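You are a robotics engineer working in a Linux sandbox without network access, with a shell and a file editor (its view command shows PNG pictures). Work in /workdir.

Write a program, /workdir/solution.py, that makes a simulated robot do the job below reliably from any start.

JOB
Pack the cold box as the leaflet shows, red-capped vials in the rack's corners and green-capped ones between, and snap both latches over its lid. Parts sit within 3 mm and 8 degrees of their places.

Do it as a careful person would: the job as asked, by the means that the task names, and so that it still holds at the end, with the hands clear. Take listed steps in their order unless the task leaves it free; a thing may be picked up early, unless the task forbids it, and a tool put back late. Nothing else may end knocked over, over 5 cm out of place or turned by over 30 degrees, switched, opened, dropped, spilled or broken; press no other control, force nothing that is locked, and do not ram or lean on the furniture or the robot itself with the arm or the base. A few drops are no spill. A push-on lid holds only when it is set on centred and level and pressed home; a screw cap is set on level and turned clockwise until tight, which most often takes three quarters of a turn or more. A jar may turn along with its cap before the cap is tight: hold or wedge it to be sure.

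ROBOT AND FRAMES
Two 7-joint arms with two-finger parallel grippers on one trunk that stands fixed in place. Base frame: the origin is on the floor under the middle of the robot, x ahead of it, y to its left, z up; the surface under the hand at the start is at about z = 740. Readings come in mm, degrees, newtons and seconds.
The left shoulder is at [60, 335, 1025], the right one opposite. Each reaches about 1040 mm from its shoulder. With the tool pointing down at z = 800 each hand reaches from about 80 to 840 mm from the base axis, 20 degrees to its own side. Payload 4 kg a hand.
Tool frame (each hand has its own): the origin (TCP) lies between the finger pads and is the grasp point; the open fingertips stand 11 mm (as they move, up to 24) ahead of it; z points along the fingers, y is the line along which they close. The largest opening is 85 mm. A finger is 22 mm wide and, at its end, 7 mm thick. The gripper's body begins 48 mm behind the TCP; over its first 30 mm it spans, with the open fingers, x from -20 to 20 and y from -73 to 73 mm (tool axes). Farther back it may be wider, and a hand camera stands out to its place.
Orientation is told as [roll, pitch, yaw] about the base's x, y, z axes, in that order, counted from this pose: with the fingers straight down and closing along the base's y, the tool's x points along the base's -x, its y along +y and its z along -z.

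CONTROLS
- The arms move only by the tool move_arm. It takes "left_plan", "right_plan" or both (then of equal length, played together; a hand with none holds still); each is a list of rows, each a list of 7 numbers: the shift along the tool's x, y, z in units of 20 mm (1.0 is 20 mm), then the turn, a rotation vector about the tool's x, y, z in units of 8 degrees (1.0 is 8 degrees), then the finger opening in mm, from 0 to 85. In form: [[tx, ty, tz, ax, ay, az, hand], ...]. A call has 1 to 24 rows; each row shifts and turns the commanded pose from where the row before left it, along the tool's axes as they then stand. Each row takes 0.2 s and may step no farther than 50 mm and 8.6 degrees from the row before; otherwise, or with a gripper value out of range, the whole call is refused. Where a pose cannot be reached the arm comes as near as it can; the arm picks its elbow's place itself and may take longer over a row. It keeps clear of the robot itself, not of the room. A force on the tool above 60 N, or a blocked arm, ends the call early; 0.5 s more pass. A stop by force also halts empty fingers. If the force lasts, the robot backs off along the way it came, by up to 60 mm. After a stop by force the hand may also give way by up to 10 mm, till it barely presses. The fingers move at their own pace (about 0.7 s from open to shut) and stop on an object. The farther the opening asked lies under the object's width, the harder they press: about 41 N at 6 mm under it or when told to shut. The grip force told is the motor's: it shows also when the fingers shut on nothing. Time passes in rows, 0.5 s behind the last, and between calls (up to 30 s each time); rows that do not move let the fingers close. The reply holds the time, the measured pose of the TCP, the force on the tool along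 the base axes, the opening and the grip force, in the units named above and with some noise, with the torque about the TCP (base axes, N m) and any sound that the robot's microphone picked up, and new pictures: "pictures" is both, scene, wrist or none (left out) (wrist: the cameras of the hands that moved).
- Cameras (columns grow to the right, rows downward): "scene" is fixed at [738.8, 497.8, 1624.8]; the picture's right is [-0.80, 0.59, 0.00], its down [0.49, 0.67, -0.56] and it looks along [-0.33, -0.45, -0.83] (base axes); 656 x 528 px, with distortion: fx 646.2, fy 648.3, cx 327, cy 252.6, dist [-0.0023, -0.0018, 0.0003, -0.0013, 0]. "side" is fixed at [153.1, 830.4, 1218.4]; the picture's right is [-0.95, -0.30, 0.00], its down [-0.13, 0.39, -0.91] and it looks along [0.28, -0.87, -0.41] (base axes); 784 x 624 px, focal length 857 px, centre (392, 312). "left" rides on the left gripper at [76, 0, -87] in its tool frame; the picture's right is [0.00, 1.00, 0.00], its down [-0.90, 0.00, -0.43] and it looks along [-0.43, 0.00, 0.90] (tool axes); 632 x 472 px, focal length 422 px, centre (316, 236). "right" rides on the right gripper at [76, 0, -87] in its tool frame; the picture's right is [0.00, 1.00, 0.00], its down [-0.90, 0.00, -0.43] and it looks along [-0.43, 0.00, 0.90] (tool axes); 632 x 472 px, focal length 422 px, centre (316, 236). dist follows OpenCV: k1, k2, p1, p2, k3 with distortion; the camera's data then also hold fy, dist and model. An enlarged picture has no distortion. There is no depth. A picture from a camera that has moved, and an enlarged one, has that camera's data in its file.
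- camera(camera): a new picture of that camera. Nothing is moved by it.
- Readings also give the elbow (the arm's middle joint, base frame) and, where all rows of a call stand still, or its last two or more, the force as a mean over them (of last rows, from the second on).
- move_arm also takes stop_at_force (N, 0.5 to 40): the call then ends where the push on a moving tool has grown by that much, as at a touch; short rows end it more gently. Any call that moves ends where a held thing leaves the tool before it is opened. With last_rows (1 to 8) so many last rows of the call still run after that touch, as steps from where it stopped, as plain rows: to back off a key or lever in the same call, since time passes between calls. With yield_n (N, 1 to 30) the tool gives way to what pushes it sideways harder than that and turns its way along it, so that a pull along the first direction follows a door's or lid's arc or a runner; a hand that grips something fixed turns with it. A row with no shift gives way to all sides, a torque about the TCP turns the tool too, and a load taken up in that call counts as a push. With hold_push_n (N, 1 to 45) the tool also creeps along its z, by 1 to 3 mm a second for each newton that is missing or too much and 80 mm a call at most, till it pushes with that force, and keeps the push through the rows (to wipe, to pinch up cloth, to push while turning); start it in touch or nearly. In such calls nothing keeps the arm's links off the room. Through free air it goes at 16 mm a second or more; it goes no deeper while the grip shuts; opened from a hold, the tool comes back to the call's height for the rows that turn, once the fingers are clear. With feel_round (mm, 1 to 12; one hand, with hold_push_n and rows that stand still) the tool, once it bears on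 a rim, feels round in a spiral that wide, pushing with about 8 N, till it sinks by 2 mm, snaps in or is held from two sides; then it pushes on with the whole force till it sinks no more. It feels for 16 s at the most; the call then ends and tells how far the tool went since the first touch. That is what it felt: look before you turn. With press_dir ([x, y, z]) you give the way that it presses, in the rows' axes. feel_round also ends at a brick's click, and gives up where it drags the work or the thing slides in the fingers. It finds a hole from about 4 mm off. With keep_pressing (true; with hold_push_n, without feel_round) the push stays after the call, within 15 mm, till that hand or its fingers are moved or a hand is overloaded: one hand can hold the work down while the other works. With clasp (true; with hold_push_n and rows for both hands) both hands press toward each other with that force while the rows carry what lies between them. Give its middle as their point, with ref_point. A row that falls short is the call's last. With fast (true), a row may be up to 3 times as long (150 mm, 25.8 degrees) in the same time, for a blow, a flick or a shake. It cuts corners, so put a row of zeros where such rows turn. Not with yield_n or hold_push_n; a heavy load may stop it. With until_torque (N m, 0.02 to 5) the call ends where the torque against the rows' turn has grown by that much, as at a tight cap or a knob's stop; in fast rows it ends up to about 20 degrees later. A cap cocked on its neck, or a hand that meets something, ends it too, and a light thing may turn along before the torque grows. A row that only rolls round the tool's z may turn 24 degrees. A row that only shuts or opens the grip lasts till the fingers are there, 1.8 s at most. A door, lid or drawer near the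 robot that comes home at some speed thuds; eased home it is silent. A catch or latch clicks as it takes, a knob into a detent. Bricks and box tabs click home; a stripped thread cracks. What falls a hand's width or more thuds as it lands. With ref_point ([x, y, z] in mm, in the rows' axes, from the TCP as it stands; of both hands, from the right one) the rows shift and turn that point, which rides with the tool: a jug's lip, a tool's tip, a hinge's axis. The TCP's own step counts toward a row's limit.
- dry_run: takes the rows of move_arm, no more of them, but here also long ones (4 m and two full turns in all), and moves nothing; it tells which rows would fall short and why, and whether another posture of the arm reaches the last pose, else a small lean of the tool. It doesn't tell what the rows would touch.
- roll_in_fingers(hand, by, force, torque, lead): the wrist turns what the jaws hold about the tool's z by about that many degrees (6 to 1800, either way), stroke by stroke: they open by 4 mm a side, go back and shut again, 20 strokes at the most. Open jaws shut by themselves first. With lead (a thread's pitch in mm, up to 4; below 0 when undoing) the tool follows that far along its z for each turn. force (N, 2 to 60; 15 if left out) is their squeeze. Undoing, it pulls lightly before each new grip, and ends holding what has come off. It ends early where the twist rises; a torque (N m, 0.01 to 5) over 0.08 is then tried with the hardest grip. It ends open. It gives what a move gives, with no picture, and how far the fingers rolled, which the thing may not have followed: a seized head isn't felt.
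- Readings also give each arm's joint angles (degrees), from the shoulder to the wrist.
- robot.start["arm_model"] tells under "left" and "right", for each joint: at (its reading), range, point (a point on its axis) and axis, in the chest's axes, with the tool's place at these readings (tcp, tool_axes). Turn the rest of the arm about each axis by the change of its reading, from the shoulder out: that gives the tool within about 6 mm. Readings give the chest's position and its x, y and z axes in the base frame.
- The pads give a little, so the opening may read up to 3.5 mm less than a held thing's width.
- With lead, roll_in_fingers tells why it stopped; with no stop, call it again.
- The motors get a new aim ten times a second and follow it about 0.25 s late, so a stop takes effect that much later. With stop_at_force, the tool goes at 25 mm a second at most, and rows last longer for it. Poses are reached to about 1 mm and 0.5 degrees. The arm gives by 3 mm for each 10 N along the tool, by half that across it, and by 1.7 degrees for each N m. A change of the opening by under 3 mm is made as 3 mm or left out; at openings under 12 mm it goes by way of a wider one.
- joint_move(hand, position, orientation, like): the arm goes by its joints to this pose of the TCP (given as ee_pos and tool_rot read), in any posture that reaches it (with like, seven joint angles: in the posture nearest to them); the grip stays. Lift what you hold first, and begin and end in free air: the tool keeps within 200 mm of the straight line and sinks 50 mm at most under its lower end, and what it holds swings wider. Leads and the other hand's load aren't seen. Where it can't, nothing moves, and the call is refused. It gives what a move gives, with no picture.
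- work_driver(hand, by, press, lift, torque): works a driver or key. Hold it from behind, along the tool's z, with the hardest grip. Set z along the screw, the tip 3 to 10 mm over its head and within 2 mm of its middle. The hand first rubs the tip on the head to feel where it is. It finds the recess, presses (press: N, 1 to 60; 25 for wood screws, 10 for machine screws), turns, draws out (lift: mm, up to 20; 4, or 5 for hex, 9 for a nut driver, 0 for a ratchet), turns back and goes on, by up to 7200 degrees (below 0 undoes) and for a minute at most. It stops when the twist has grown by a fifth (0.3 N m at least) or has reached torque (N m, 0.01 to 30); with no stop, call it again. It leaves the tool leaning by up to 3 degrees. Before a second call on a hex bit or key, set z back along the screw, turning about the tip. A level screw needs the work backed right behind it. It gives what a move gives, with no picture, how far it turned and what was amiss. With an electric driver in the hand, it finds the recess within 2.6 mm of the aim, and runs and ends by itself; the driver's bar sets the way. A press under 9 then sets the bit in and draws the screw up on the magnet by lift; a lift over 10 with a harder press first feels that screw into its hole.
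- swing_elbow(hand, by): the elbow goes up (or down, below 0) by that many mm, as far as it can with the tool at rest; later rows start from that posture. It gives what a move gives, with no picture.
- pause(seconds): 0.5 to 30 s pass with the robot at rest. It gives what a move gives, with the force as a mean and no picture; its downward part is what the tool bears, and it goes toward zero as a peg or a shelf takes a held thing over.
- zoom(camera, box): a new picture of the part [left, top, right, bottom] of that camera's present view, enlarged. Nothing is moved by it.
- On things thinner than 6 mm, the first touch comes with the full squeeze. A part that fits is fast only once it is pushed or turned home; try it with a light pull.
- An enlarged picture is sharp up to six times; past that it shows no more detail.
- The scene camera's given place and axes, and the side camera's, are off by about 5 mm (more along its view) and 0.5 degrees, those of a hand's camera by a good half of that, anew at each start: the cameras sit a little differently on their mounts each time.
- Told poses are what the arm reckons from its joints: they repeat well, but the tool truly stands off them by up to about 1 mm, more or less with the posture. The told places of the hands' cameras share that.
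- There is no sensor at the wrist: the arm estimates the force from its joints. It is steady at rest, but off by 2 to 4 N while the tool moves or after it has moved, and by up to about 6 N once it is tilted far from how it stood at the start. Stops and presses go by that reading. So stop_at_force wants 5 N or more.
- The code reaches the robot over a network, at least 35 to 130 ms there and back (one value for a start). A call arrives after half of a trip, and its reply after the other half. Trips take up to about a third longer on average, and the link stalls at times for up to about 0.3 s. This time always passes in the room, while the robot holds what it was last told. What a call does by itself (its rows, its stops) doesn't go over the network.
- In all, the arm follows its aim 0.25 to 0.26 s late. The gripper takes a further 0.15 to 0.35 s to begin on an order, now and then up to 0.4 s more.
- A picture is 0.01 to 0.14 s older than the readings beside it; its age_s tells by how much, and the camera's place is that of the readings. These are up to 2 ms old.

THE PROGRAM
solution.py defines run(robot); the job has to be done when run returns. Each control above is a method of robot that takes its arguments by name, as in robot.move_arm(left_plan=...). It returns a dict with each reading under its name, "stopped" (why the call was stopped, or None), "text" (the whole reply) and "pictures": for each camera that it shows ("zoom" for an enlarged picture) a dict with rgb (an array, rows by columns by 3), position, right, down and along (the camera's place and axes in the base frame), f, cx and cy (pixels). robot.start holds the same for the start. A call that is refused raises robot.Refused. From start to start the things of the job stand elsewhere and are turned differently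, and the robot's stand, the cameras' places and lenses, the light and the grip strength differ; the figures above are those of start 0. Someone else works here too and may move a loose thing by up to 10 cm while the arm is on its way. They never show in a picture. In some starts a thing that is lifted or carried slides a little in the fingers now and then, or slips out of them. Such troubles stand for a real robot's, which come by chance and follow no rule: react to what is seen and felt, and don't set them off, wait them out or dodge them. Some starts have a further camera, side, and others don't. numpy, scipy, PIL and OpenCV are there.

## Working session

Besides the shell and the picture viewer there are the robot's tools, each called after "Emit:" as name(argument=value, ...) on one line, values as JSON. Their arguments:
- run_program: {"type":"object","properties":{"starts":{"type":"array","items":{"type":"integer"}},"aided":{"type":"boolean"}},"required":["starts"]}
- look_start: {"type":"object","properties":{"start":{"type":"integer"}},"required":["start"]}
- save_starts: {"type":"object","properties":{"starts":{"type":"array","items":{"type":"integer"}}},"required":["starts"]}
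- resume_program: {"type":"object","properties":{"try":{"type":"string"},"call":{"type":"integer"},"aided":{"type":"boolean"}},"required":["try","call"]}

Start 0 reads:
t: 0.0
left_ee_pos: [420.0, 187.2, 1070.8]
left_tool_rot: [0.0, 0.0, 0.0]
left_contact_force: [0.0, 0.0, 0.0]
left_moment: [0.0, 0.0, 0.0]
left_opening: 85.1
left_gripper_force: 0.1
left_joint angles: [-4.0, 13.3, -32.5, 89.0, 7.2, 79.8, 151.0]
left_elbow: [153.1, 342.9, 1434.7]
right_ee_pos: [513.7, -177.4, 1041.7]
right_tool_rot: [0.0, 0.0, 0.0]
right_contact_force: [0.0, 0.0, 0.0]
right_moment: [0.0, 0.0, 0.0]
right_opening: 85.1
right_gripper_force: 0.1
right_joint angles: [-6.3, 29.4, -41.9, 75.9, 19.3, 81.8, 145.4]
right_elbow: [261.0, -358.9, 1394.1]
chest position: [0.0, -0.0, 1024.9]
chest axes: [[1.0, 0.0, 0.0], [0.0, 1.0, 0.0], [0.0, 0.0, 1.0]]
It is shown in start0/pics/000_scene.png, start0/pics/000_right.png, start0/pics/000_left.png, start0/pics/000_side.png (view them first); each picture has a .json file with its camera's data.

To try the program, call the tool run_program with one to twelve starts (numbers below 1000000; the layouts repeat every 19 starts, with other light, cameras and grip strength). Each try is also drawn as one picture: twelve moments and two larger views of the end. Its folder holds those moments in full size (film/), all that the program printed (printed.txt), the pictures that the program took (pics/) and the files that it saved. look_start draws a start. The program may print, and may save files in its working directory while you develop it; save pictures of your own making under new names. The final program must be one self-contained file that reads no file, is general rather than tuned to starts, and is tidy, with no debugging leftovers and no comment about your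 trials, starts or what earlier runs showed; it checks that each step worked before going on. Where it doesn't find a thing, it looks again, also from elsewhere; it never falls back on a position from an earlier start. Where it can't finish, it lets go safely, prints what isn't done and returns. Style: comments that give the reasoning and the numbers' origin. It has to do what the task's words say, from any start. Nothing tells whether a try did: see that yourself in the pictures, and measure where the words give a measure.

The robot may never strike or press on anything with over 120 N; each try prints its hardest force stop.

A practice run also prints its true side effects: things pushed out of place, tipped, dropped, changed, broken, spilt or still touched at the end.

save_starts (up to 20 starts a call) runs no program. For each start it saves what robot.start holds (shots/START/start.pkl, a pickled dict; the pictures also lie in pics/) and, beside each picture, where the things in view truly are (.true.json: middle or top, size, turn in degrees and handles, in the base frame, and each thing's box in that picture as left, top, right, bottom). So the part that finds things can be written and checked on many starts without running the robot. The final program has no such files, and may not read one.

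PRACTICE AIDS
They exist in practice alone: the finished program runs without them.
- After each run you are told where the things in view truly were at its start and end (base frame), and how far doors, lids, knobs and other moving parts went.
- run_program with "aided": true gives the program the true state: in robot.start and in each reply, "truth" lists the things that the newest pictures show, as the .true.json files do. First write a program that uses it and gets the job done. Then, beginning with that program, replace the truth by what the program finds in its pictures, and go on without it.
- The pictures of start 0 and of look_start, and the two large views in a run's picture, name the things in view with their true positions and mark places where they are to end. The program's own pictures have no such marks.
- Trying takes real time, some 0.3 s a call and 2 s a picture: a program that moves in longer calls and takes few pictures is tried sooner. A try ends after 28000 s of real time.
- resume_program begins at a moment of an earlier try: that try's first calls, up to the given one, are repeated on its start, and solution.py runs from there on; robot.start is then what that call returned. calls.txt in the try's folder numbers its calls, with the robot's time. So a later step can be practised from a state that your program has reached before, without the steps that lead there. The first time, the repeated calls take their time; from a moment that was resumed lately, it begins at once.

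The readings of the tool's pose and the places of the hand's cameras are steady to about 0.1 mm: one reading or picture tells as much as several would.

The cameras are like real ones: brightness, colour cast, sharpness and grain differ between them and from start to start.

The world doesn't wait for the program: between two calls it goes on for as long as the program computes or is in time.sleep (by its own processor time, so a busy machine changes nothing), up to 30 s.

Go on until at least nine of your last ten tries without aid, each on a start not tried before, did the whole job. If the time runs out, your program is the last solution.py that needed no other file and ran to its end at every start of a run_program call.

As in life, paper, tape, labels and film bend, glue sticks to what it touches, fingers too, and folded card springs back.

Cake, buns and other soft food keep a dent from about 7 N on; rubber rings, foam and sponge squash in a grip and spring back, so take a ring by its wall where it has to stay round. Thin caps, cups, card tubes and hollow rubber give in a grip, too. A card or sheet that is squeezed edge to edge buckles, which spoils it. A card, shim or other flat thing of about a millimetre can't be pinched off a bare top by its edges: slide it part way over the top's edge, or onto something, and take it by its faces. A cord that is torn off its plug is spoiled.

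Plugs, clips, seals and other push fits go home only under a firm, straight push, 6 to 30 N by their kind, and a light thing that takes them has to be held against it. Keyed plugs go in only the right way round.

```bash
cd /workdir; ls -laR . | head -50; cat start0/pics/*.json; python3 -V; nproc; free -g
```

```text
.:
total 16
drwxr-xr-x  4 agent agent 4096 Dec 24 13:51 .
drwxr-xr-x 22 root  root  4096 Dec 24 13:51 ..
drwxr-xr-x  2 agent agent 4096 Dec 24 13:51 pics
drwxr-xr-x  3 agent agent 4096 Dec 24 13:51 start0

./pics:
total 8
drwxr-xr-x 2 agent agent 4096 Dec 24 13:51 .
drwxr-xr-x 4 agent agent 4096 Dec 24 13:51 ..

./start0:
total 12
drwxr-xr-x 3 agent agent 4096 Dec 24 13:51 .
drwxr-xr-x 4 agent agent 4096 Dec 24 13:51 ..
drwxr-xr-x 2 agent agent 4096 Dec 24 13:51 pics

./start0/pics:
total 1948
drwxr-xr-x 2 agent agent   4096 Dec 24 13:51 .
drwxr-xr-x 3 agent agent   4096 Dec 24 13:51 ..
-rw-r--r-- 1 agent agent    192 Jan  1  1970 000_left.json
-rw-r--r-- 1 agent agent 403034 Jan  1  1970 000_left.png
-rw-r--r-- 1 agent agent    194 Jan  1  1970 000_right.json
-rw-r--r-- 1 agent agent 325566 Jan  1  1970 000_right.png
-rw-r--r-- 1 agent agent    275 Jan  1  1970 000_scene.json
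-rw-r--r-- 1 agent agent 504153 Jan  1  1970 000_scene.png
-rw-r--r-- 1 agent agent    197 Jan  1  1970 000_side.json
-rw-r--r-- 1 agent agent 726366 Jan  1  1970 000_side.png
{"position": [344.1, 187.4, 1157.9], "right": [0.0008, 1.0, 0.0006], "down": [0.9028, -0.001, 0.4301], "along": [0.4301, 0.0001, -0.9028], "f": 422.3, "cx": 316.0, "cy": 236.0, "age_s": 0.105}{"position": [436.7, -176.8, 1128.3], "right": [0.0011, 1.0, 0.0008], "down": [0.9026, -0.0013, 0.4306], "along": [0.4306, 0.0003, -0.9026], "f": 422.3, "cx": 316.0, "cy": 236.0, "age_s": 0.119}{"position": [738.8, 497.8, 1624.8], "right": [-0.8043, 0.5943, 0.0], "down": [0.4939, 0.6684, -0.5562], "along": [-0.3306, -0.4474, -0.831], "f": 646.2, "cx": 327.0, "cy": 252.6, "fy": 648.3, "dist": [-0.0023, -0.0018, 0.0003, -0.0013, 0], "model": "radial", "age_s": 0.125}{"position": [153.1, 830.4, 1218.4], "right": [-0.9529, -0.3034, 0.0], "down": [-0.1255, 0.3942, -0.9104], "along": [0.2762, -0.8675, -0.4137], "f": 857.2, "cx": 392.0, "cy": 312.0, "age_s": 0.131}Python 3.13.15
2
               total        used        free      shared  buff/cache   available
Mem:               3           0           3           0           0           3
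Swap:              0           0           0
```

View /workdir/start0/pics/000_scene.png

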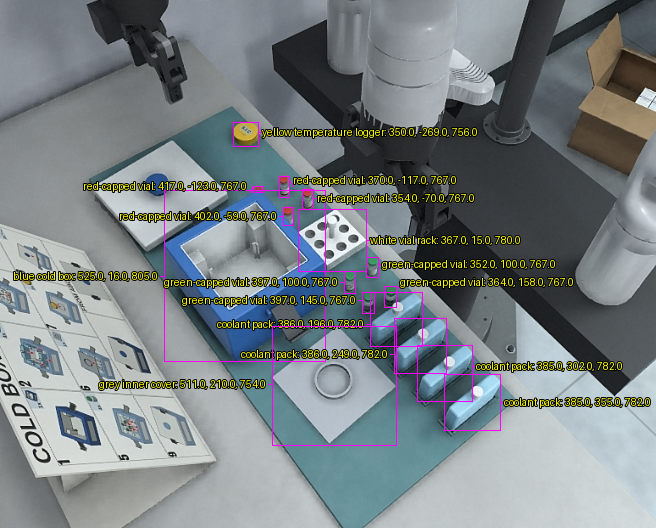

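View /workdir/start0/pics/000_right.png

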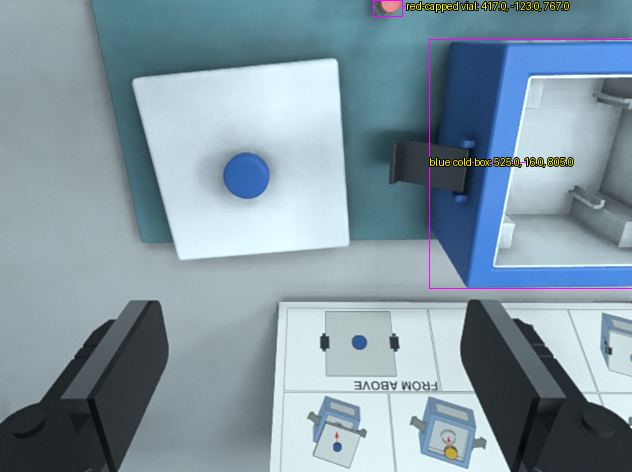

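View /workdir/start0/pics/000_left.png

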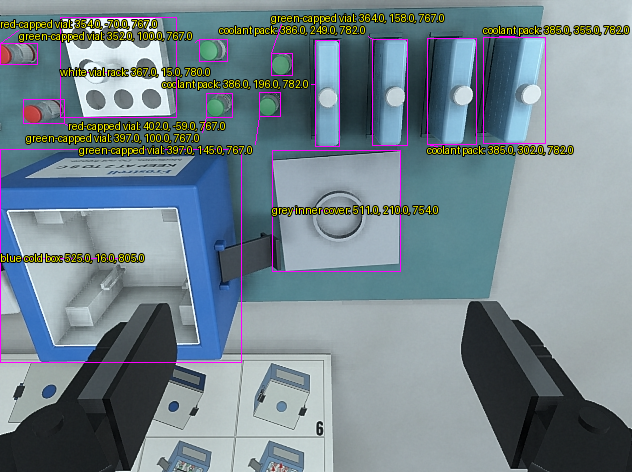

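View /workdir/start0/pics/000_side.png

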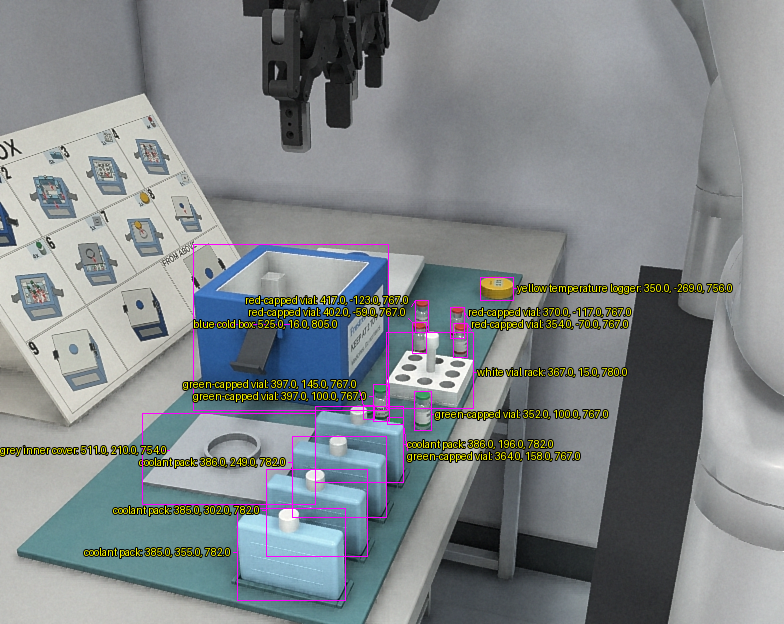

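Emit:
save_starts(starts=[0,1,2,3,4,5,6,7,8,9,10,11,12,13,14,15,16,17,18])

```text
shots/0: start.pkl, pics/000_scene.true.json, pics/000_right.true.json, pics/000_left.true.json, pics/000_side.true.json
shots/1: start.pkl, pics/000_scene.true.json, pics/000_right.true.json, pics/000_left.true.json, pics/000_side.true.json
shots/2: start.pkl, pics/000_scene.true.json, pics/000_right.true.json, pics/000_left.true.json, pics/000_side.true.json
shots/3: start.pkl, pics/000_scene.true.json, pics/000_right.true.json, pics/000_left.true.json, pics/000_side.true.json
shots/4: start.pkl, pics/000_scene.true.json, pics/000_right.true.json, pics/000_left.true.json, pics/000_side.true.json
shots/5: start.pkl, pics/000_scene.true.json, pics/000_right.true.json, pics/000_left.true.json, pics/000_side.true.json
shots/6: start.pkl, pics/000_scene.true.json, pics/000_right.true.json, pics/000_left.true.json, pics/000_side.true.json
shots/7: start.pkl, pics/000_scene.true.json, pics/000_right.true.json, pics/000_left.true.json, pics/000_side.true.json
shots/8: start.pkl, pics/000_scene.true.json, pics/000_right.true.json, pics/000_left.true.json, pics/000_side.true.json
shots/9: start.pkl, pics/000_scene.true.json, pics/000_right.true.json, pics/000_left.true.json, pics/000_side.true.json
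shots/10: start.pkl, pics/000_scene.true.json, pics/000_right.true.json, pics/000_left.true.json, pics/000_side.true.json
shots/11: start.pkl, pics/000_scene.true.json, pics/000_right.true.json, pics/000_left.true.json, pics/000_side.true.json
shots/12: start.pkl, pics/000_scene.true.json, pics/000_right.true.json, pics/000_left.true.json, pics/000_side.true.json
shots/13: start.pkl, pics/000_scene.true.json, pics/000_right.true.json, pics/000_left.true.json, pics/000_side.true.json
shots/14: start.pkl, pics/000_scene.true.json, pics/000_right.true.json, pics/000_left.true.json, pics/000_side.true.json
shots/15: start.pkl, pics/000_scene.true.json, pics/000_right.true.json, pics/000_left.true.json, pics/000_side.true.json
shots/16: start.pkl, pics/000_scene.true.json, pics/000_right.true.json, pics/000_left.true.json, pics/000_side.true.json
shots/17: start.pkl, pics/000_scene.true.json, pics/000_right.true.json, pics/000_left.true.json, pics/000_side.true.json
shots/18: start.pkl, pics/000_scene.true.json, pics/000_right.true.json, pics/000_left.true.json, pics/000_side.true.json
```

```bash
cd /workdir; ls -R shots | head -40; cat shots/0/pics/*scene*.true.json
```

```text
shots:
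0
1
10
11
12
13
14
15
16
17
18
2
3
4
5
6
7
8
9

shots/0:
pics
start.pkl

shots/0/pics:
000_left.json
000_left.png
000_left.true.json
000_right.json
000_right.png
000_right.true.json
000_scene.json
000_scene.png
000_scene.true.json
000_side.json
000_side.png
000_side.true.json

shots/1:
{"time_s": 0.0, "things": [{"name": "blue cold box", "centre": [525.0, 16.0, 805.0], "size": [184.0, 166.0, 115.0], "yaw": -89.0, "tilt": 0, "foot_top_z": [748.0, 863.0], "box": [164, 190, 325, 361]}, {"name": "coolant pack", "centre": [385.0, 355.0, 782.0], "size": [82.0, 19.0, 68.0], "yaw": 1.0, "tilt": 0, "foot_top_z": [748.0, 816.0], "box": [444, 374, 500, 430]}, {"name": "coolant pack", "centre": [385.0, 302.0, 782.0], "size": [82.0, 19.0, 68.0], "yaw": 1.0, "tilt": 0, "foot_top_z": [748.0, 816.0], "box": [417, 345, 472, 401]}, {"name": "coolant pack", "centre": [386.0, 249.0, 782.0], "size": [82.0, 19.0, 68.0], "yaw": 1.0, "tilt": 0, "foot_top_z": [748.0, 816.0], "box": [394, 318, 446, 373]}, {"name": "coolant pack", "centre": [386.0, 196.0, 782.0], "size": [82.0, 19.0, 68.0], "yaw": 1.0, "tilt": 0, "foot_top_z": [748.0, 816.0], "box": [370, 292, 422, 346]}, {"name": "white vial rack", "centre": [367.0, 15.0, 780.0], "size": [79.0, 79.0, 64.0], "yaw": -89.0, "tilt": 0, "foot_top_z": [748.0, 812.0], "box": [298, 209, 366, 271]}, {"name": "red-capped vial", "centre": [402.0, -59.0, 767.0], "size": [16.0, 16.0, 38.0], "yaw": -27.0, "tilt": 0, "foot_top_z": [748.0, 786.0], "box": [283, 207, 293, 225]}, {"name": "green-capped vial", "centre": [397.0, 100.0, 767.0], "size": [16.0, 16.0, 38.0], "yaw": -139.0, "tilt": 0, "foot_top_z": [748.0, 786.0], "box": [344, 271, 355, 293]}, {"name": "red-capped vial", "centre": [417.0, -123.0, 767.0], "size": [16.0, 16.0, 38.0], "yaw": -167.0, "tilt":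 0, "foot_top_z": [748.0, 786.0], "box": [253, 186, 263, 192]}, {"name": "green-capped vial", "centre": [397.0, 145.0, 767.0], "size": [16.0, 16.0, 38.0], "yaw": -99.0, "tilt": 0, "foot_top_z": [748.0, 786.0], "box": [362, 292, 374, 313]}, {"name": "green-capped vial", "centre": [352.0, 100.0, 767.0], "size": [16.0, 16.0, 38.0], "yaw": -59.0, "tilt": 0, "foot_top_z": [748.0, 786.0], "box": [366, 257, 378, 277]}, {"name": "red-capped vial", "centre": [354.0, -70.0, 767.0], "size": [16.0, 16.0, 38.0], "yaw": -59.0, "tilt": 0, "foot_top_z": [748.0, 786.0], "box": [302, 189, 313, 209]}, {"name": "green-capped vial", "centre": [364.0, 158.0, 767.0], "size": [16.0, 16.0, 38.0], "yaw": 104.0, "tilt": 0, "foot_top_z": [748.0, 786.0], "box": [384, 286, 396, 307]}, {"name": "red-capped vial", "centre": [370.0, -117.0, 767.0], "size": [16.0, 16.0, 38.0], "yaw": 44.0, "tilt": 0, "foot_top_z": [748.0, 786.0], "box": [279, 176, 289, 197]}, {"name": "grey inner cover", "centre": [511.0, 210.0, 754.0], "size": [126.0, 126.0, 12.0], "yaw": 94.0, "tilt": 0, "foot_top_z": [748.0, 760.0], "box": [272, 326, 396, 445]}, {"name": "yellow temperature logger", "centre": [350.0, -269.0, 756.0], "size": [46.0, 46.0, 16.0], "yaw": 99.0, "tilt": 0, "foot_top_z": [748.0, 764.0], "box": [233, 122, 258, 146]}]}
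```

```bash
cd /workdir; cat > t1.py <<'E'
import json,glob,pickle
for s in range(19):
    d=pickle.load(open(f'shots/{s}/start.pkl','rb'))
    if s==0:
        print(d.keys()); print(d['text']); print(d['arm_model']); print({k:(v if k!='rgb' else v.shape) for k,v in d['pictures']['scene'].items()})
    seen={}
    for f in glob.glob(f'shots/{s}/pics/*.true.json'):
        for t in json.load(open(f))['things']:
            seen[(t['name'],tuple(t['centre']))]=t
    print('---',s,list(d['pictures']),d['left_ee_pos'],d['right_ee_pos'],d['left_tool_rot'],d['chest position'], d['pictures']['scene']['position'])
    out=[]
    for k in sorted(seen):
        t=seen[k]
        out.append(f"{t['name'][:9]} {[int(x) for x in t['centre']]} {int(t['yaw'])}" + (f" {t['size']}" if 'vial' not in t['name'] or 'rack' in t['name'] else ''))
    if s<4: print('\n'.join(out))
    else: print([o for o in out if o.startswith(('blue','white','grey','yell'))])
E
python3 t1.py
```

```text
dict_keys(['stopped', 'text', 't', 'left_ee_pos', 'left_tool_rot', 'left_contact_force', 'left_moment', 'left_opening', 'left_gripper_force', 'left_joint angles', 'left_elbow', 'right_ee_pos', 'right_tool_rot', 'right_contact_force', 'right_moment', 'right_opening', 'right_gripper_force', 'right_joint angles', 'right_elbow', 'chest position', 'chest axes', 'pictures', 'arm_model'])
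t: 0.0
left_ee_pos: [420.0, 187.2, 1070.8]
left_tool_rot: [0.0, 0.0, 0.0]
left_contact_force: [0.0, 0.0, 0.0]
left_moment: [0.0, 0.0, 0.0]
left_opening: 85.1
left_gripper_force: 0.1
left_joint angles: [-4.0, 13.3, -32.5, 89.0, 7.2, 79.8, 151.0]
left_elbow: [153.1, 342.9, 1434.7]
right_ee_pos: [513.7, -177.4, 1041.7]
right_tool_rot: [0.0, 0.0, 0.0]
right_contact_force: [0.0, 0.0, 0.0]
right_moment: [0.0, 0.0, 0.0]
right_opening: 85.1
right_gripper_force: 0.1
right_joint angles: [-6.3, 29.4, -41.9, 75.9, 19.3, 81.8, 145.4]
right_elbow: [261.0, -358.9, 1394.1]
chest position: [0.0, -0.0, 1024.9]
chest axes: [[1.0, 0.0, 0.0], [0.0, 1.0, 0.0], [0.0, 0.0, 1.0]]
{'left': {'at': [-4.04, 13.27, -32.45, 89.03, 7.18, 79.79, 150.99], 'range': [[-175.0, 175.0], [-126.0, 126.0], [-175.0, 175.0], [2.0, 145.0], [-175.0, 175.0], [-117.0, 117.0], [-175.0, 175.0]], 'point': [[60.0, 330.0, -128.4], [59.6, 335.4, 0.0], [107.3, 345.1, 204.8], [152.6, 342.9, 410.3], [329.1, 237.9, 374.2], [420.1, 187.2, 355.4], [420.1, 187.0, 187.9]], 'axis': [[0.0, 0.0, -1.0], [-0.0704, 0.9975, 0.0], [0.229, 0.0162, 0.9733], [0.4616, 0.8785, -0.1232], [0.8608, -0.4771, -0.1772], [0.4848, 0.8746, -0.0001], [0.0001, -0.0001, -1.0]], 'slides': [False, False, False, False, False, False, False], 'tcp': [420.1, 187.0, 45.9], 'tool_axes': [[-1.0, -0.0002, -0.0001], [-0.0002, 1.0, -0.0001], [0.0001, -0.0001, -1.0]]}, 'right': {'at': [-6.35, 29.36, -41.93, 75.92, 19.34, 81.81, 145.44], 'range': [[-175.0, 175.0], [-126.0, 126.0], [-175.0, 175.0], [2.0, 145.0], [-175.0, 175.0], [-117.0, 117.0], [-175.0, 175.0]], 'point': [[60.0, -330.0, -128.4], [59.4, -335.3, 0.0], [161.2, -353.1, 183.4], [260.6, -359.4, 368.8], [427.3, -237.2, 341.4], [513.6, -177.6, 326.3], [513.6, -177.4, 158.9]], 'axis': [[0.0, 0.0, 1.0], [0.1105,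 0.9939, 0.0], [-0.4873, 0.0542, -0.8716], [-0.4966, 0.8038, 0.3276], [-0.8153, -0.5615, 0.1418], [-0.5672, 0.8236, -0.0002], [-0.0008, -0.0003, 1.0]], 'slides': [False, False, False, False, False, False, False], 'tcp': [513.7, -177.4, 16.8], 'tool_axes': [[-1.0, 0.0001, -0.0008], [0.0001, 1.0, 0.0003], [0.0008, 0.0003, -1.0]]}}
{'position': array([ 738.8,  497.8, 1624.8]), 'right': array([-0.8043,  0.5943,  0.    ]), 'down': array([ 0.4939,  0.6684, -0.5562]), 'along': array([-0.3306, -0.4474, -0.831 ]), 'f': 646.2, 'cx': 327.0, 'cy': 252.6, 'fy': 648.3, 'dist': array([-0.0023, -0.0018,  0.0003, -0.0013,  0.    ]), 'model': 'radial', 'age_s': 0.125, 'rgb': (528, 656, 3)}
--- 0 ['scene', 'right', 'left', 'side'] [420.0, 187.2, 1070.8] [513.7, -177.4, 1041.7] [0.0, 0.0, 0.0] [0.0, -0.0, 1024.9] [ 738.8  497.8 1624.8]
blue cold [525, 16, 805] -89 [184.0, 166.0, 115.0]
coolant p [385, 302, 782] 1 [82.0, 19.0, 68.0]
coolant p [385, 355, 782] 1 [82.0, 19.0, 68.0]
coolant p [386, 196, 782] 1 [82.0, 19.0, 68.0]
coolant p [386, 249, 782] 1 [82.0, 19.0, 68.0]
green-cap [352, 100, 767] -59
green-cap [364, 158, 767] 104
green-cap [397, 100, 767] -139
green-cap [397, 145, 767] -99
grey inne [511, 210, 754] 94 [126.0, 126.0, 12.0]
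red-cappe [354, -70, 767] -59
red-cappe [370, -117, 767] 44
red-cappe [402, -59, 767] -27
red-cappe [417, -123, 767] -167
white via [367, 15, 780] -89 [79.0, 79.0, 64.0]
yellow te [350, -269, 756] 99 [46.0, 46.0, 16.0]
--- 1 ['scene', 'right', 'left', 'side'] [443.3, 119.9, 1070.0] [410.3, -208.7, 1120.3] [0.0, 0.2, 0.0] [-0.1, -0.1, 1024.7] [ 366.6  746.9 1412.2]
blue cold [432, -42, 805] -87 [184.0, 166.0, 115.0]
coolant p [278, 291, 782] 3 [82.0, 19.0, 68.0]
coolant p [281, 238, 782] 3 [82.0, 19.0, 68.0]
coolant p [283, 185, 782] 3 [82.0, 19.0, 68.0]
coolant p [286, 132, 782] 3 [82.0, 19.0, 68.0]
green-cap [256, 34, 767] -57
green-cap [261, 73, 767] -171
green-cap [301, 36, 767] -137
green-cap [317, 76, 767] 140
grey inne [492, 268, 754] -173 [126.0, 126.0, 12.0]
red-cappe [265, -136, 767] -57
red-cappe [268, -181, 767] -17
red-cappe [310, -133, 767] -137
red-cappe [328, -190, 767] -5
white via [275, -50, 780] -87 [79.0, 79.0, 64.0]
yellow te [306, -348, 756] 14 [46.0, 46.0, 16.0]
--- 2 ['scene', 'right', 'left', 'side'] [437.1, 141.6, 1050.4] [440.0, -319.4, 1069.9] [-0.1, 0.0, 0.1] [-0.1, 0.1, 1024.8] [ 910.8 -408.6 1543.2]
blue cold [475, -70, 805] -90 [184.0, 166.0, 115.0]
coolant p [338, 110, 782] 0 [82.0, 19.0, 68.0]
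coolant p [338, 163, 782] 0 [82.0, 19.0, 68.0]
coolant p [338, 216, 782] 0 [82.0, 19.0, 68.0]
coolant p [338, 269, 782] 0 [82.0, 19.0, 68.0]
green-cap [303, 14, 767] -60
green-cap [303, 59, 767] -20
green-cap [348, 15, 767] -140
green-cap [348, 60, 767] -100
grey inne [491, 231, 754] 65 [126.0, 126.0, 12.0]
red-cappe [298, -220, 767] 65
red-cappe [303, -156, 767] -60
red-cappe [348, -155, 767] -140
red-cappe [349, -200, 767] -100
white via [317, -71, 780] -90 [79.0, 79.0, 64.0]
yellow te [309, -385, 756] -44 [46.0, 46.0, 16.0]
--- 3 ['scene', 'right', 'left', 'side'] [459.9, 288.7, 1051.7] [447.9, -106.1, 1063.7] [-0.1, 0.0, 0.0] [0.1, -0.0, 1024.8] [-133.1  344.6 1505. ]
blue cold [538, 8, 805] -90 [184.0, 166.0, 115.0]
coolant p [398, 348, 782] 0 [82.0, 19.0, 68.0]
coolant p [399, 189, 782] 0 [82.0, 19.0, 68.0]
coolant p [399, 242, 782] 0 [82.0, 19.0, 68.0]
coolant p [399, 295, 782] 0 [82.0, 19.0, 68.0]
green-cap [365, 92, 767] -60
green-cap [365, 137, 767] -20
green-cap [410, 93, 767] -140
green-cap [410, 138, 767] -100
grey inne [565, 286, 754] -155 [126.0, 126.0, 12.0]
red-cappe [366, -123, 767] -20
red-cappe [366, -78, 767] -60
red-cappe [411, -122, 767] -100
red-cappe [411, -77, 767] -140
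white via [380, 7, 780] -90 [79.0, 79.0, 64.0]
yellow te [358, -249, 756] 144 [46.0, 46.0, 16.0]
--- 4 ['scene', 'right', 'left', 'side'] [511.5, 362.9, 1057.4] [375.1, -29.4, 1069.0] [0.0, -0.1, 0.0] [0.1, -0.2, 1024.8] [ 169.7  588.2 1658.3]
['blue cold [483, 64, 805] -93 [184.0, 166.0, 115.0]', 'grey inne [537, 381, 754] -79 [126.0, 126.0, 12.0]', 'white via [326, 74, 780] -93 [79.0, 79.0, 64.0]', 'yellow te [300, -199, 756] -89 [46.0, 46.0, 16.0]']
--- 5 ['scene', 'right', 'left', 'side'] [541.1, 376.7, 1043.2] [431.7, -158.3, 1074.5] [0.0, 0.0, 0.1] [0.0, 0.0, 1024.7] [ 730.  -445.8 1693.2]
['blue cold [528, 30, 805] -89 [184.0, 166.0, 115.0]', 'grey inne [570, 363, 754] 107 [126.0, 126.0, 12.0]', 'white via [380, 18, 780] 5 [79.0, 79.0, 64.0]', 'yellow te [361, -251, 756] -62 [46.0, 46.0, 16.0]']
--- 6 ['scene', 'right', 'left', 'side'] [460.1, 289.9, 1046.4] [453.1, -76.9, 1075.5] [-0.1, -0.1, 0.0] [0.2, 0.0, 1024.8] [ 782.6  530.7 1626.4]
['blue cold [582, 30, 805] -90 [184.0, 166.0, 115.0]', 'grey inne [628, 262, 754] 164 [126.0, 126.0, 12.0]', 'white via [424, 30, 780] -90 [79.0, 79.0, 64.0]', 'yellow te [419, -158, 756] 30 [46.0, 46.0, 16.0]']
--- 7 ['scene', 'right', 'left', 'side'] [451.6, 86.5, 1118.2] [421.0, -344.5, 1094.7] [-0.1, -0.1, 0.1] [0.0, -0.1, 1024.8] [ 830.3 -610.2 1488. ]
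['blue cold [482, -120, 805] -90 [184.0, 166.0, 115.0]', 'grey inne [481, 73, 754] -70 [126.0, 126.0, 12.0]', 'white via [324, -120, 780] -90 [79.0, 79.0, 64.0]', 'yellow te [299, -411, 756] -110 [46.0, 46.0, 16.0]']
--- 8 ['scene', 'right', 'left', 'side'] [423.6, 179.6, 1130.3] [438.1, -139.4, 1044.8] [0.0, 0.0, 0.1] [0.2, 0.1, 1024.8] [ 782.4 -376.1 1635.4]
['blue cold [482, -20, 805] -90 [184.0, 166.0, 115.0]', 'grey inne [507, 264, 754] 139 [126.0, 126.0, 12.0]', 'white via [324, -20, 780] -90 [79.0, 79.0, 64.0]', 'yellow te [287, -231, 756] -71 [46.0, 46.0, 16.0]']
--- 9 ['scene', 'right', 'left', 'side'] [443.3, 122.2, 1041.8] [415.5, -196.9, 1099.3] [0.0, 0.1, 0.0] [0.0, 0.1, 1024.7] [ 160.9  687.  1387.5]
['blue cold [480, -73, 805] -89 [184.0, 166.0, 115.0]', 'grey inne [517, 137, 754] -18 [126.0, 126.0, 12.0]', 'white via [322, -74, 780] -89 [79.0, 79.0, 64.0]', 'yellow te [346, -355, 756] -105 [46.0, 46.0, 16.0]']
--- 10 ['scene', 'right', 'left', 'side'] [428.7, 167.2, 1087.4] [441.5, -128.2, 1107.3] [0.0, 0.0, 0.0] [-0.1, -0.1, 1024.8] [ 513.   587.  1650.5]
['blue cold [622, 8, 805] -88 [184.0, 166.0, 115.0]', 'grey inne [657, 321, 754] 20 [126.0, 126.0, 12.0]', 'white via [464, 3, 780] -88 [79.0, 79.0, 64.0]', 'yellow te [477, -283, 756] 174 [46.0, 46.0, 16.0]']
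--- 11 ['scene', 'right', 'left', 'side'] [398.2, 230.6, 1115.8] [447.4, -107.7, 1088.5] [-0.1, 0.0, 0.2] [0.2, -0.1, 1024.8] [ 150.6  586.9 1563.3]
['blue cold [539, 24, 805] -93 [184.0, 166.0, 115.0]', 'grey inne [587, 296, 754] 172 [126.0, 126.0, 12.0]', 'white via [381, 33, 780] -93 [79.0, 79.0, 64.0]', 'yellow te [362, -238, 756] 157 [46.0, 46.0, 16.0]']
--- 12 ['scene', 'right', 'left', 'side'] [419.5, 345.7, 1114.4] [452.1, -85.7, 1101.5] [0.0, -0.1, 0.1] [-0.1, 0.0, 1024.7] [ 624.1  859.4 1390. ]
['blue cold [529, 83, 805] -88 [184.0, 166.0, 115.0]', 'grey inne [582, 392, 754] -19 [126.0, 126.0, 12.0]', 'white via [371, 77, 780] -88 [79.0, 79.0, 64.0]', 'yellow te [375, -176, 756] 168 [46.0, 46.0, 16.0]']
--- 13 ['scene', 'right', 'left', 'side'] [409.3, 208.9, 1101.4] [439.8, -133.8, 1098.7] [0.0, 0.0, 0.0] [0.2, -0.1, 1024.9] [ 248.3  676.4 1490.4]
['blue cold [482, -20, 805] -90 [184.0, 166.0, 115.0]', 'grey inne [488, 259, 754] -28 [126.0, 126.0, 12.0]', 'white via [324, -20, 780] -90 [79.0, 79.0, 64.0]', 'yellow te [295, -216, 756] 43 [46.0, 46.0, 16.0]']
--- 14 ['scene', 'right', 'left', 'side'] [398.9, 228.4, 1129.6] [440.7, -129.7, 1067.9] [0.0, -0.1, 0.1] [-0.0, 0.0, 1024.8] [-162.4 -389.2 1501.2]
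['blue cold [432, 30, 805] -90 [184.0, 166.0, 115.0]', 'grey inne [446, 368, 754] -166 [126.0, 126.0, 12.0]', 'white via [274, 30, 780] -90 [79.0, 79.0, 64.0]', 'yellow te [268, -230, 756] 145 [46.0, 46.0, 16.0]']
--- 15 ['scene', 'right', 'left', 'side'] [450.9, 89.1, 1052.8] [382.2, -255.6, 1120.6] [0.0, 0.0, 0.0] [0.1, -0.1, 1024.8] [ 248.8  572.  1523.4]
['blue cold [527, -75, 805] -89 [184.0, 166.0, 115.0]', 'grey inne [558, 152, 754] 33 [126.0, 126.0, 12.0]', 'white via [369, -78, 780] -89 [79.0, 79.0, 64.0]', 'yellow te [344, -273, 756] 2 [46.0, 46.0, 16.0]']
--- 16 ['scene', 'right', 'left', 'side'] [427.3, 169.4, 1110.9] [447.0, -110.1, 1063.6] [0.0, 0.0, -0.1] [-0.0, -0.1, 1024.8] [ 433.8  611.5 1592.8]
['blue cold [533, 4, 805] -91 [184.0, 166.0, 115.0]', 'grey inne [575, 260, 754] 112 [126.0, 126.0, 12.0]', 'white via [375, 7, 780] -91 [79.0, 79.0, 64.0]', 'yellow te [341, -226, 756] 123 [46.0, 46.0, 16.0]']
--- 17 ['scene', 'right', 'left', 'side'] [451.1, 89.7, 1091.9] [458.4, -408.1, 1119.9] [0.0, 0.0, 0.0] [0.1, 0.2, 1024.8] [-105.2  431.  1576. ]
['blue cold [428, -109, 805] -88 [184.0, 166.0, 115.0]', 'grey inne [422, 206, 754] 26 [126.0, 126.0, 12.0]', 'white via [270, -114, 780] -88 [79.0, 79.0, 64.0]', 'yellow te [308, -397, 756] 135 [46.0, 46.0, 16.0]']
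--- 18 ['scene', 'right', 'left', 'side'] [451.8, 84.3, 1048.7] [453.8, -299.4, 1076.6] [0.0, 0.0, 0.0] [0.0, -0.0, 1024.7] [-112.1 -431.4 1540.9]
['blue cold [531, -86, 805] -90 [184.0, 166.0, 115.0]', 'grey inne [573, 115, 754] -28 [126.0, 126.0, 12.0]', 'white via [373, -85, 780] -90 [79.0, 79.0, 64.0]', 'yellow te [346, -342, 756] 15 [46.0, 46.0, 16.0]']
```

```bash
cd /workdir; cat > t2.py <<'E'
from PIL import Image
ims=[Image.open(f'shots/{s}/pics/000_scene.png').convert('RGB') for s in range(19)]
print([i.size for i in ims])
for k in range(2):
    W=Image.new('RGB',(656*3,528*3))
    for j,i in enumerate(ims[1+9*k:10+9*k]):
        W.paste(i.resize((656,528)),(656*(j%3),528*(j//3)))
    W.save(f'pics/m{k}.png')
E
python3 t2.py
```

```text
[(656, 528), (656, 528), (656, 528), (656, 528), (656, 528), (656, 528), (656, 528), (656, 528), (656, 528), (656, 528), (656, 528), (656, 528), (656, 528), (656, 528), (656, 528), (656, 528), (656, 528), (656, 528), (656, 528)]
```

View /workdir/pics/m0.png

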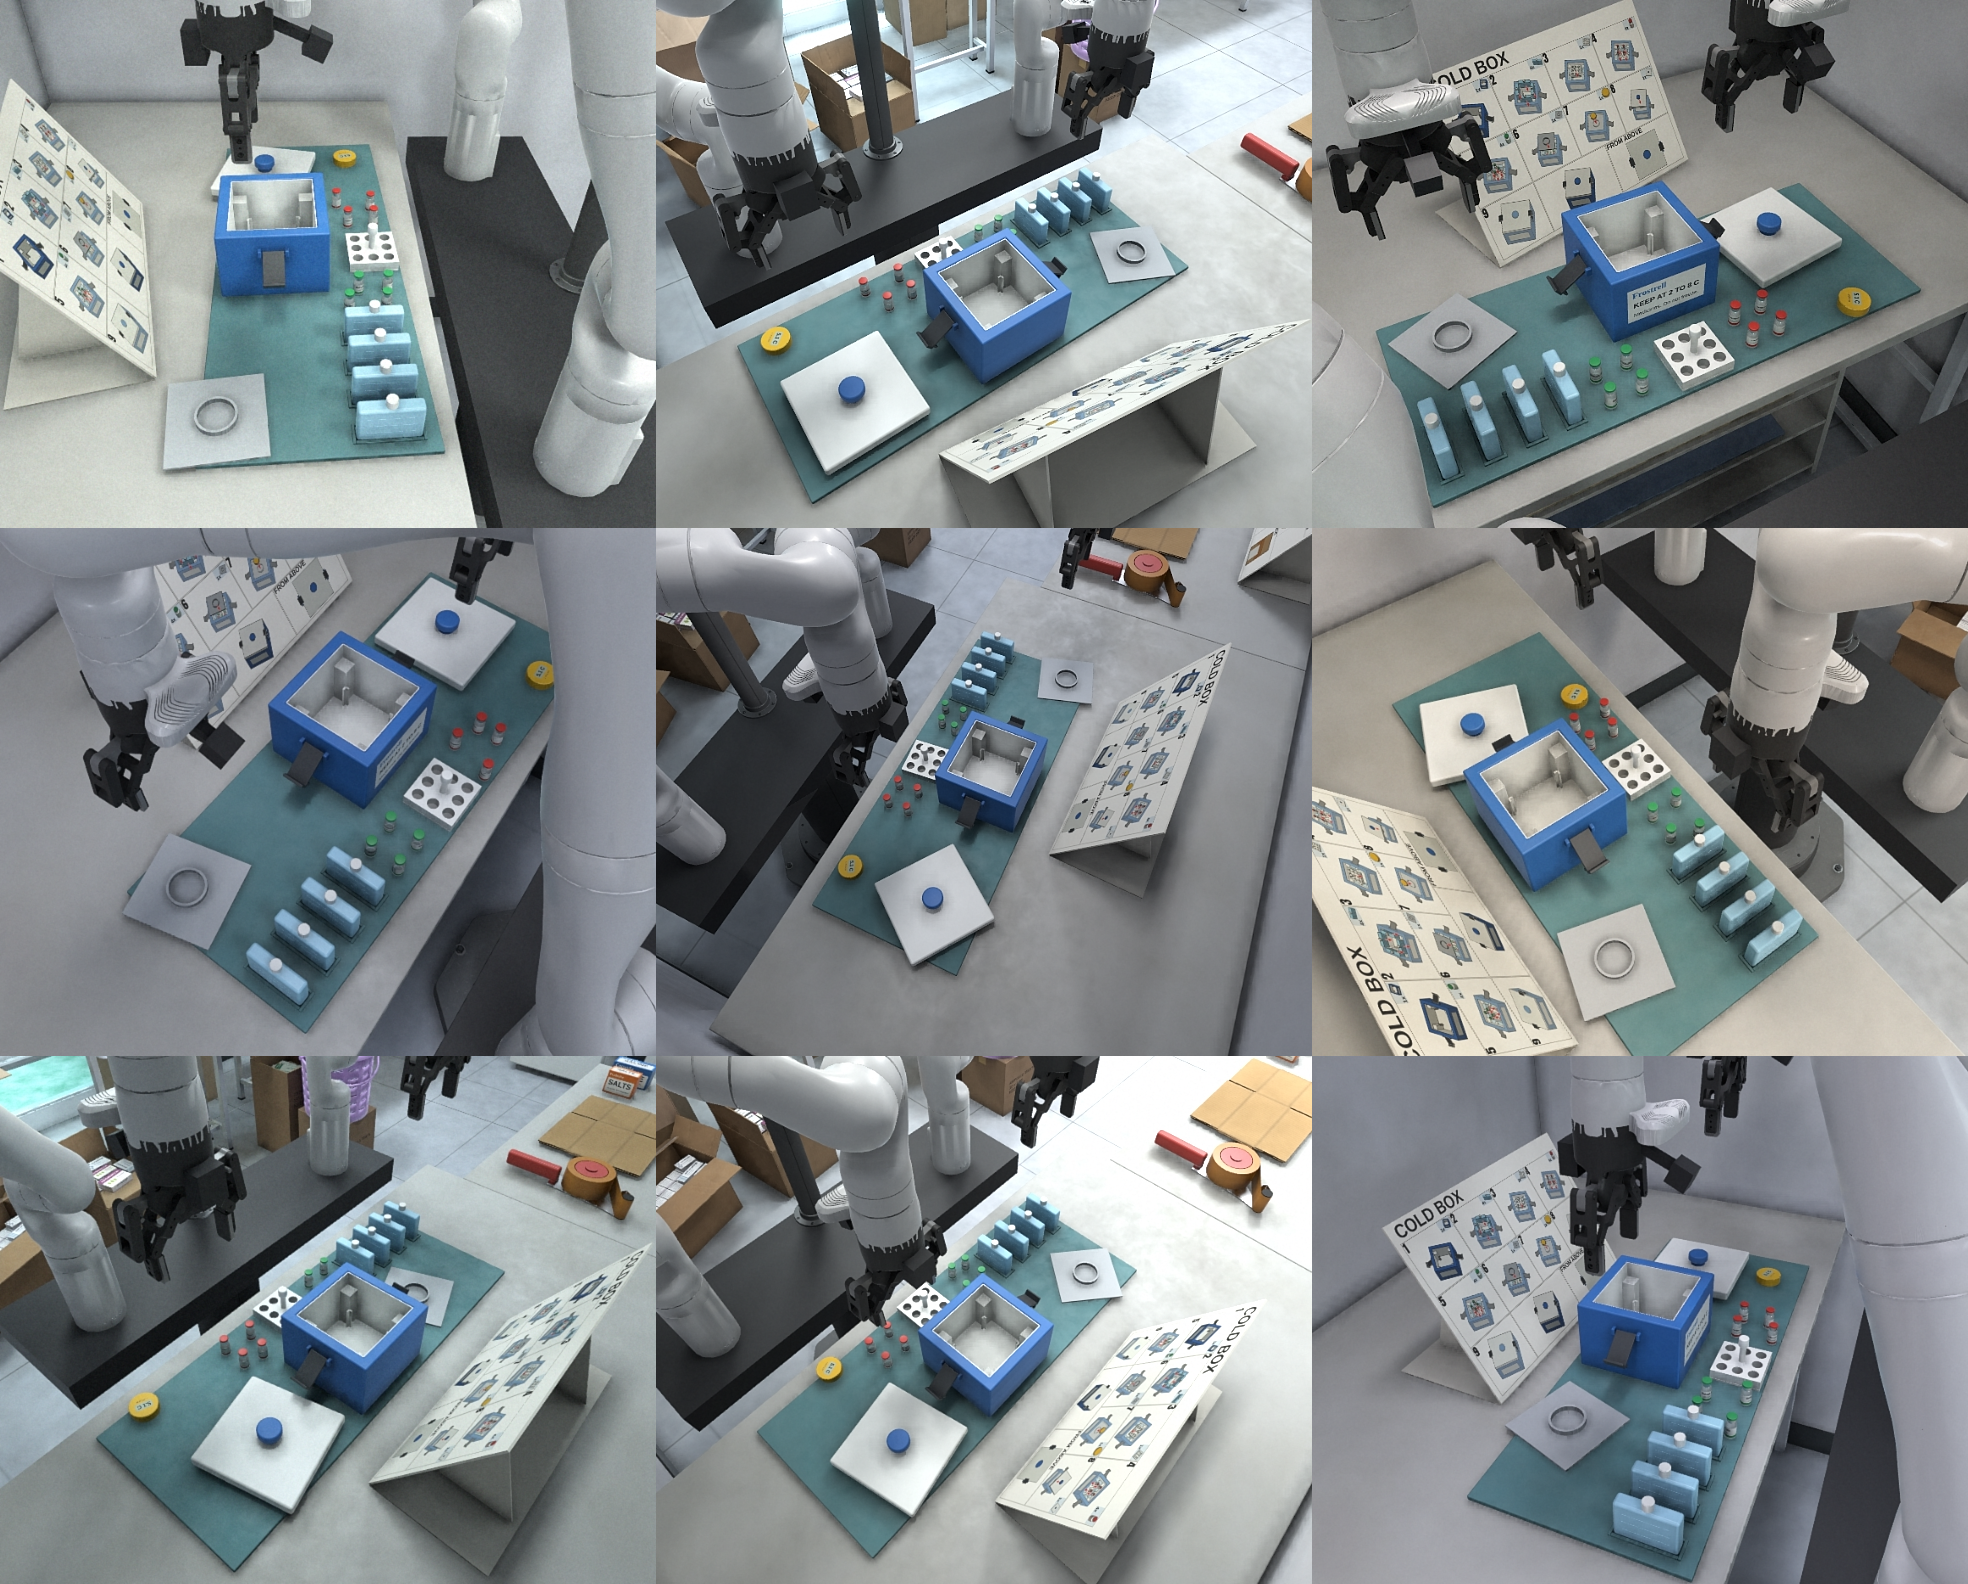

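```bash
cd /workdir; mkdir -p dev; cat > dev/base.py <<'E'
import numpy as np, cv2, math
from scipy.spatial.transform import Rotation as Rot
R0=np.diag([-1.,1,-1])
def rpy(r,p,y): return Rot.from_euler('xyz',[r,p,y],degrees=True).as_matrix()@R0
class B:
    def __init__(s,robot):
        s.r=robot; s.last=robot.start; s.cmd={}; s.op={}
        for h in('left','right'):
            s.cmd[h]=s.pose(h); s.op[h]=min(85,s.last[h+'_opening'])
    def pose(s,h): return np.array(s.last[h+'_ee_pos'],float), rpy(*s.last[h+'_tool_rot'])
    def rows(s,h,p,R,op=None,step=45,start=None,n=None):
        p0,Ra=start or s.pose(h); p=np.array(p,float)
        op=s.op[h] if op is None else op
        rv=Rot.from_matrix(Ra.T@R).as_rotvec(degrees=True)
        n=n or max(1,int(math.ceil(max(np.linalg.norm(p-p0)/step,np.linalg.norm(rv)/8))))
        out=[];Rc=Ra
        for i in range(n):
            d=Rc.T@((p-p0)/n)
            out.append([*map(float,d/20),*map(float,rv/n/8),float(op)])
            Rc=Rc@Rot.from_rotvec(rv/n,degrees=True).as_matrix()
        return out
    def go(s,h,p,R=None,op=None,step=45,**kw):
        if R is None: R=s.pose(h)[1]
        rows=s.rows(h,p,R,op,step)
        if op is not None: s.op[h]=op
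        for i in range(0,len(rows),24):
            s.last=s.r.move_arm(**{h+'_plan':rows[i:i+24]},**kw)
            if s.last['stopped']: break
        L=s.last
        print(h,'->',np.round(p,1),'at',L[h+'_ee_pos'],L[h+'_tool_rot'],'F',L[h+'_contact_force'],'op',L[h+'_opening'],L[h+'_gripper_force'],'stop',L['stopped'],'t',L['t'])
        return L
    def cam(s,c): return s.r.camera(camera=c)['pictures'][c]
    def zoom(s,c,b): return s.r.zoom(camera=c,box=b)['pictures']['zoom']
E
cat dev/base.py > solution.py; cat >> solution.py <<'E'
def run(robot):
    b=B(robot)
    b.go('right',[450,-350,1100],rpy(0,0,0))
    b.go('left',[520,16,1100],rpy(0,-25,0))
    print(b.last['text'])
    b.cam('left')
    b.go('left',[480,16,1080],rpy(0,-15,0))
    b.cam('left')
    for bx in ([100,150,316,312],[316,150,532,312],[100,300,316,462],[316,300,532,462]):
        z=b.zoom('left',bx)
    print({k:(v if k!='rgb' else v.shape) for k,v in z.items()})
    b.go('left',[560,16,1000],rpy(0,20,0))
    b.cam('left')
    b.go('left',[560,16,930],rpy(0,20,0))
    b.cam('left')
    b.cam('side');b.cam('scene')
E
```

```text
(no output)
```

Emit:
run_program(starts=[0], aided=true)

```text
start 0: the program ran to its end; ended at 8 s after 15 calls; force stops 0; side effects: none; picture: runs/002_start0/film.png
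truly, at the start (base frame, mm): blue cold box middle [525.0, 16.0, 805.0], turned -89.0 degrees; coolant pack middle [385.0, 355.0, 782.0], turned 1.0 degrees; coolant pack middle [385.0, 302.0, 782.0], turned 1.0 degrees; coolant pack middle [386.0, 249.0, 782.0], turned 1.0 degrees; coolant pack middle [386.0, 196.0, 782.0], turned 1.0 degrees; white vial rack middle [367.0, 15.0, 780.0], turned -89.0 degrees; red-capped vial middle [402.0, -59.0, 767.0], turned -27.0 degrees; green-capped vial middle [397.0, 100.0, 767.0], turned -139.0 degrees; red-capped vial middle [417.0, -123.0, 767.0], turned -167.0 degrees; green-capped vial middle [397.0, 145.0, 767.0], turned -99.0 degrees; green-capped vial middle [352.0, 100.0, 767.0], turned -59.0 degrees; red-capped vial middle [354.0, -70.0, 767.0], turned -59.0 degrees; green-capped vial middle [364.0, 158.0, 767.0], turned 104.0 degrees; red-capped vial middle [370.0, -117.0, 767.0], turned 44.0 degrees; grey inner cover middle [511.0, 210.0, 754.0], turned 94.0 degrees; yellow temperature logger middle [350.0, -269.0, 756.0], turned 99.0 degrees
truly, at the end (base frame, mm): blue cold box middle [525.0, 16.0, 805.0], turned -89.0 degrees; coolant pack middle [385.0, 355.0, 782.0], turned 1.0 degrees; coolant pack middle [385.0, 302.0, 782.0], turned 1.0 degrees; coolant pack middle [386.0, 249.0, 782.0], turned 1.0 degrees; coolant pack middle [386.0, 196.0, 782.0], turned 1.0 degrees; white vial rack middle [367.0, 15.0, 780.0], turned -89.0 degrees; red-capped vial middle [402.0, -59.0, 767.0], turned -27.0 degrees; green-capped vial middle [397.0, 100.0, 767.0], turned -139.0 degrees; red-capped vial middle [417.0, -123.0, 767.0], turned -167.0 degrees; green-capped vial middle [397.0, 145.0, 767.0], turned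 -99.0 degrees; green-capped vial middle [352.0, 100.0, 767.0], turned -59.0 degrees; red-capped vial middle [354.0, -70.0, 767.0], turned -59.0 degrees; green-capped vial middle [364.0, 158.0, 767.0], turned 104.0 degrees; red-capped vial middle [370.0, -117.0, 767.0], turned 44.0 degrees; grey inner cover middle [511.0, 210.0, 754.0], turned 94.0 degrees; yellow temperature logger middle [350.0, -269.0, 756.0], turned 99.0 degrees
right -> [ 450 -350 1100] at [449.8, -349.6, 1099.9] [0.1, -0.1, 0.0] F [0.5, -0.7, -1.8] op 85.1 0.1 stop None t 1.7
left -> [ 520   16 1100] at [520.5, 15.5, 1100.2] [0.2, -24.9, 0.2] F [-2.0, -0.8, 0.8] op 85.1 0.1 stop None t 3.3
t: 3.3
left_ee_pos: [520.5, 15.5, 1100.2]
left_tool_rot: [0.2, -24.9, 0.2]
left_contact_force: [-2.0, -0.8, 0.8]
left_moment: [0.29, -0.04, 0.12]
left_opening: 85.1
left_gripper_force: 0.1
left_joint angles: [23.8, 23.2, -31.0, 76.0, 33.1, 70.3, 121.0]
left_elbow: [211.0, 270.1, 1413.2]
right_ee_pos: [450.2, -349.3, 1099.8]
right_tool_rot: [0.0, 0.0, 0.0]
right_contact_force: [1.6, -0.3, -1.2]
right_moment: [0.06, 0.26, -0.03]
right_opening: 85.1
right_gripper_force: 0.0
right_joint angles: [-35.6, 14.8, -43.1, 83.7, 10.1, 85.5, 172.7]
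right_elbow: [140.0, -396.1, 1433.0]
left joints allow a turn about the tool's z of: [60.0, -360.0]
chest position: [0.1, 0.1, 1024.9]
chest axes: [[1.0, 0.0, -0.0001], [0.0, 1.0, 0.0], [0.0001, 0.0, 1.0]]
left -> [ 480   16 1080] at [479.3, 16.5, 1080.4] [-0.3, -15.2, -0.1] F [-0.9, 0.6, 0.0] op 85.1 0.1 stop None t 4.5
{'position': array([ 383.4,   17.3, 1144. ]), 'right': array([ 0.0038,  1.    , -0.0044]), 'down': array([ 0.7594, -0.    ,  0.6506]), 'along': array([ 0.6506, -0.0058, -0.7593]), 'f': 1230.3, 'cx': 1.3, 'cy': -186.5, 'age_s': 0.118, 'rgb': (472, 632, 3)}
left -> [ 560   16 1000] at [557.0, 16.2, 1002.1] [0.1, 18.6, -0.2] F [2.0, 0.2, -1.4] op 85.1 0.1 stop None t 6.9
left -> [560  16 930] at [559.8, 16.2, 929.7] [0.0, 19.9, 0.1] F [0.4, -0.9, 0.8] op 85.1 0.1 stop None t 8.0
```

```bash
cd /workdir; ls runs/002_start0 runs/002_start0/*/; cat runs/002_start0/calls.txt
```

```text
runs/002_start0:
calls.txt
film
film.png
pics
printed.txt
solution.py

runs/002_start0/film/:
00_0s.png
01_0s.png
02_7s.png
03_7s.png
04_7s.png
05_7s.png
06_8s.png
07_8s.png
08_8s.png
09_8s.png
10_8s.png
11_8s.png

runs/002_start0/pics/:
000_left.json
000_left.png
000_right.json
000_right.png
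000_scene.json
000_scene.png
000_side.json
000_side.png
003_left.json
003_left.png
005_left.json
005_left.png
006_zoom.json
006_zoom.png
007_zoom.json
007_zoom.png
008_zoom.json
008_zoom.png
009_zoom.json
009_zoom.png
012_left.json
012_left.png
014_left.json
014_left.png
015_side.json
015_side.png
016_scene.json
016_scene.png
1 1.7 s move_arm
2 3.3 s move_arm
3 3.5 s camera
4 4.5 s move_arm
5 4.6 s camera
6 4.7 s zoom
7 4.7 s zoom
8 4.8 s zoom
9 4.9 s zoom
10 6.9 s move_arm
11 7.0 s camera
12 8.0 s move_arm
13 8.0 s camera
14 8.1 s camera
15 8.2 s camera
```

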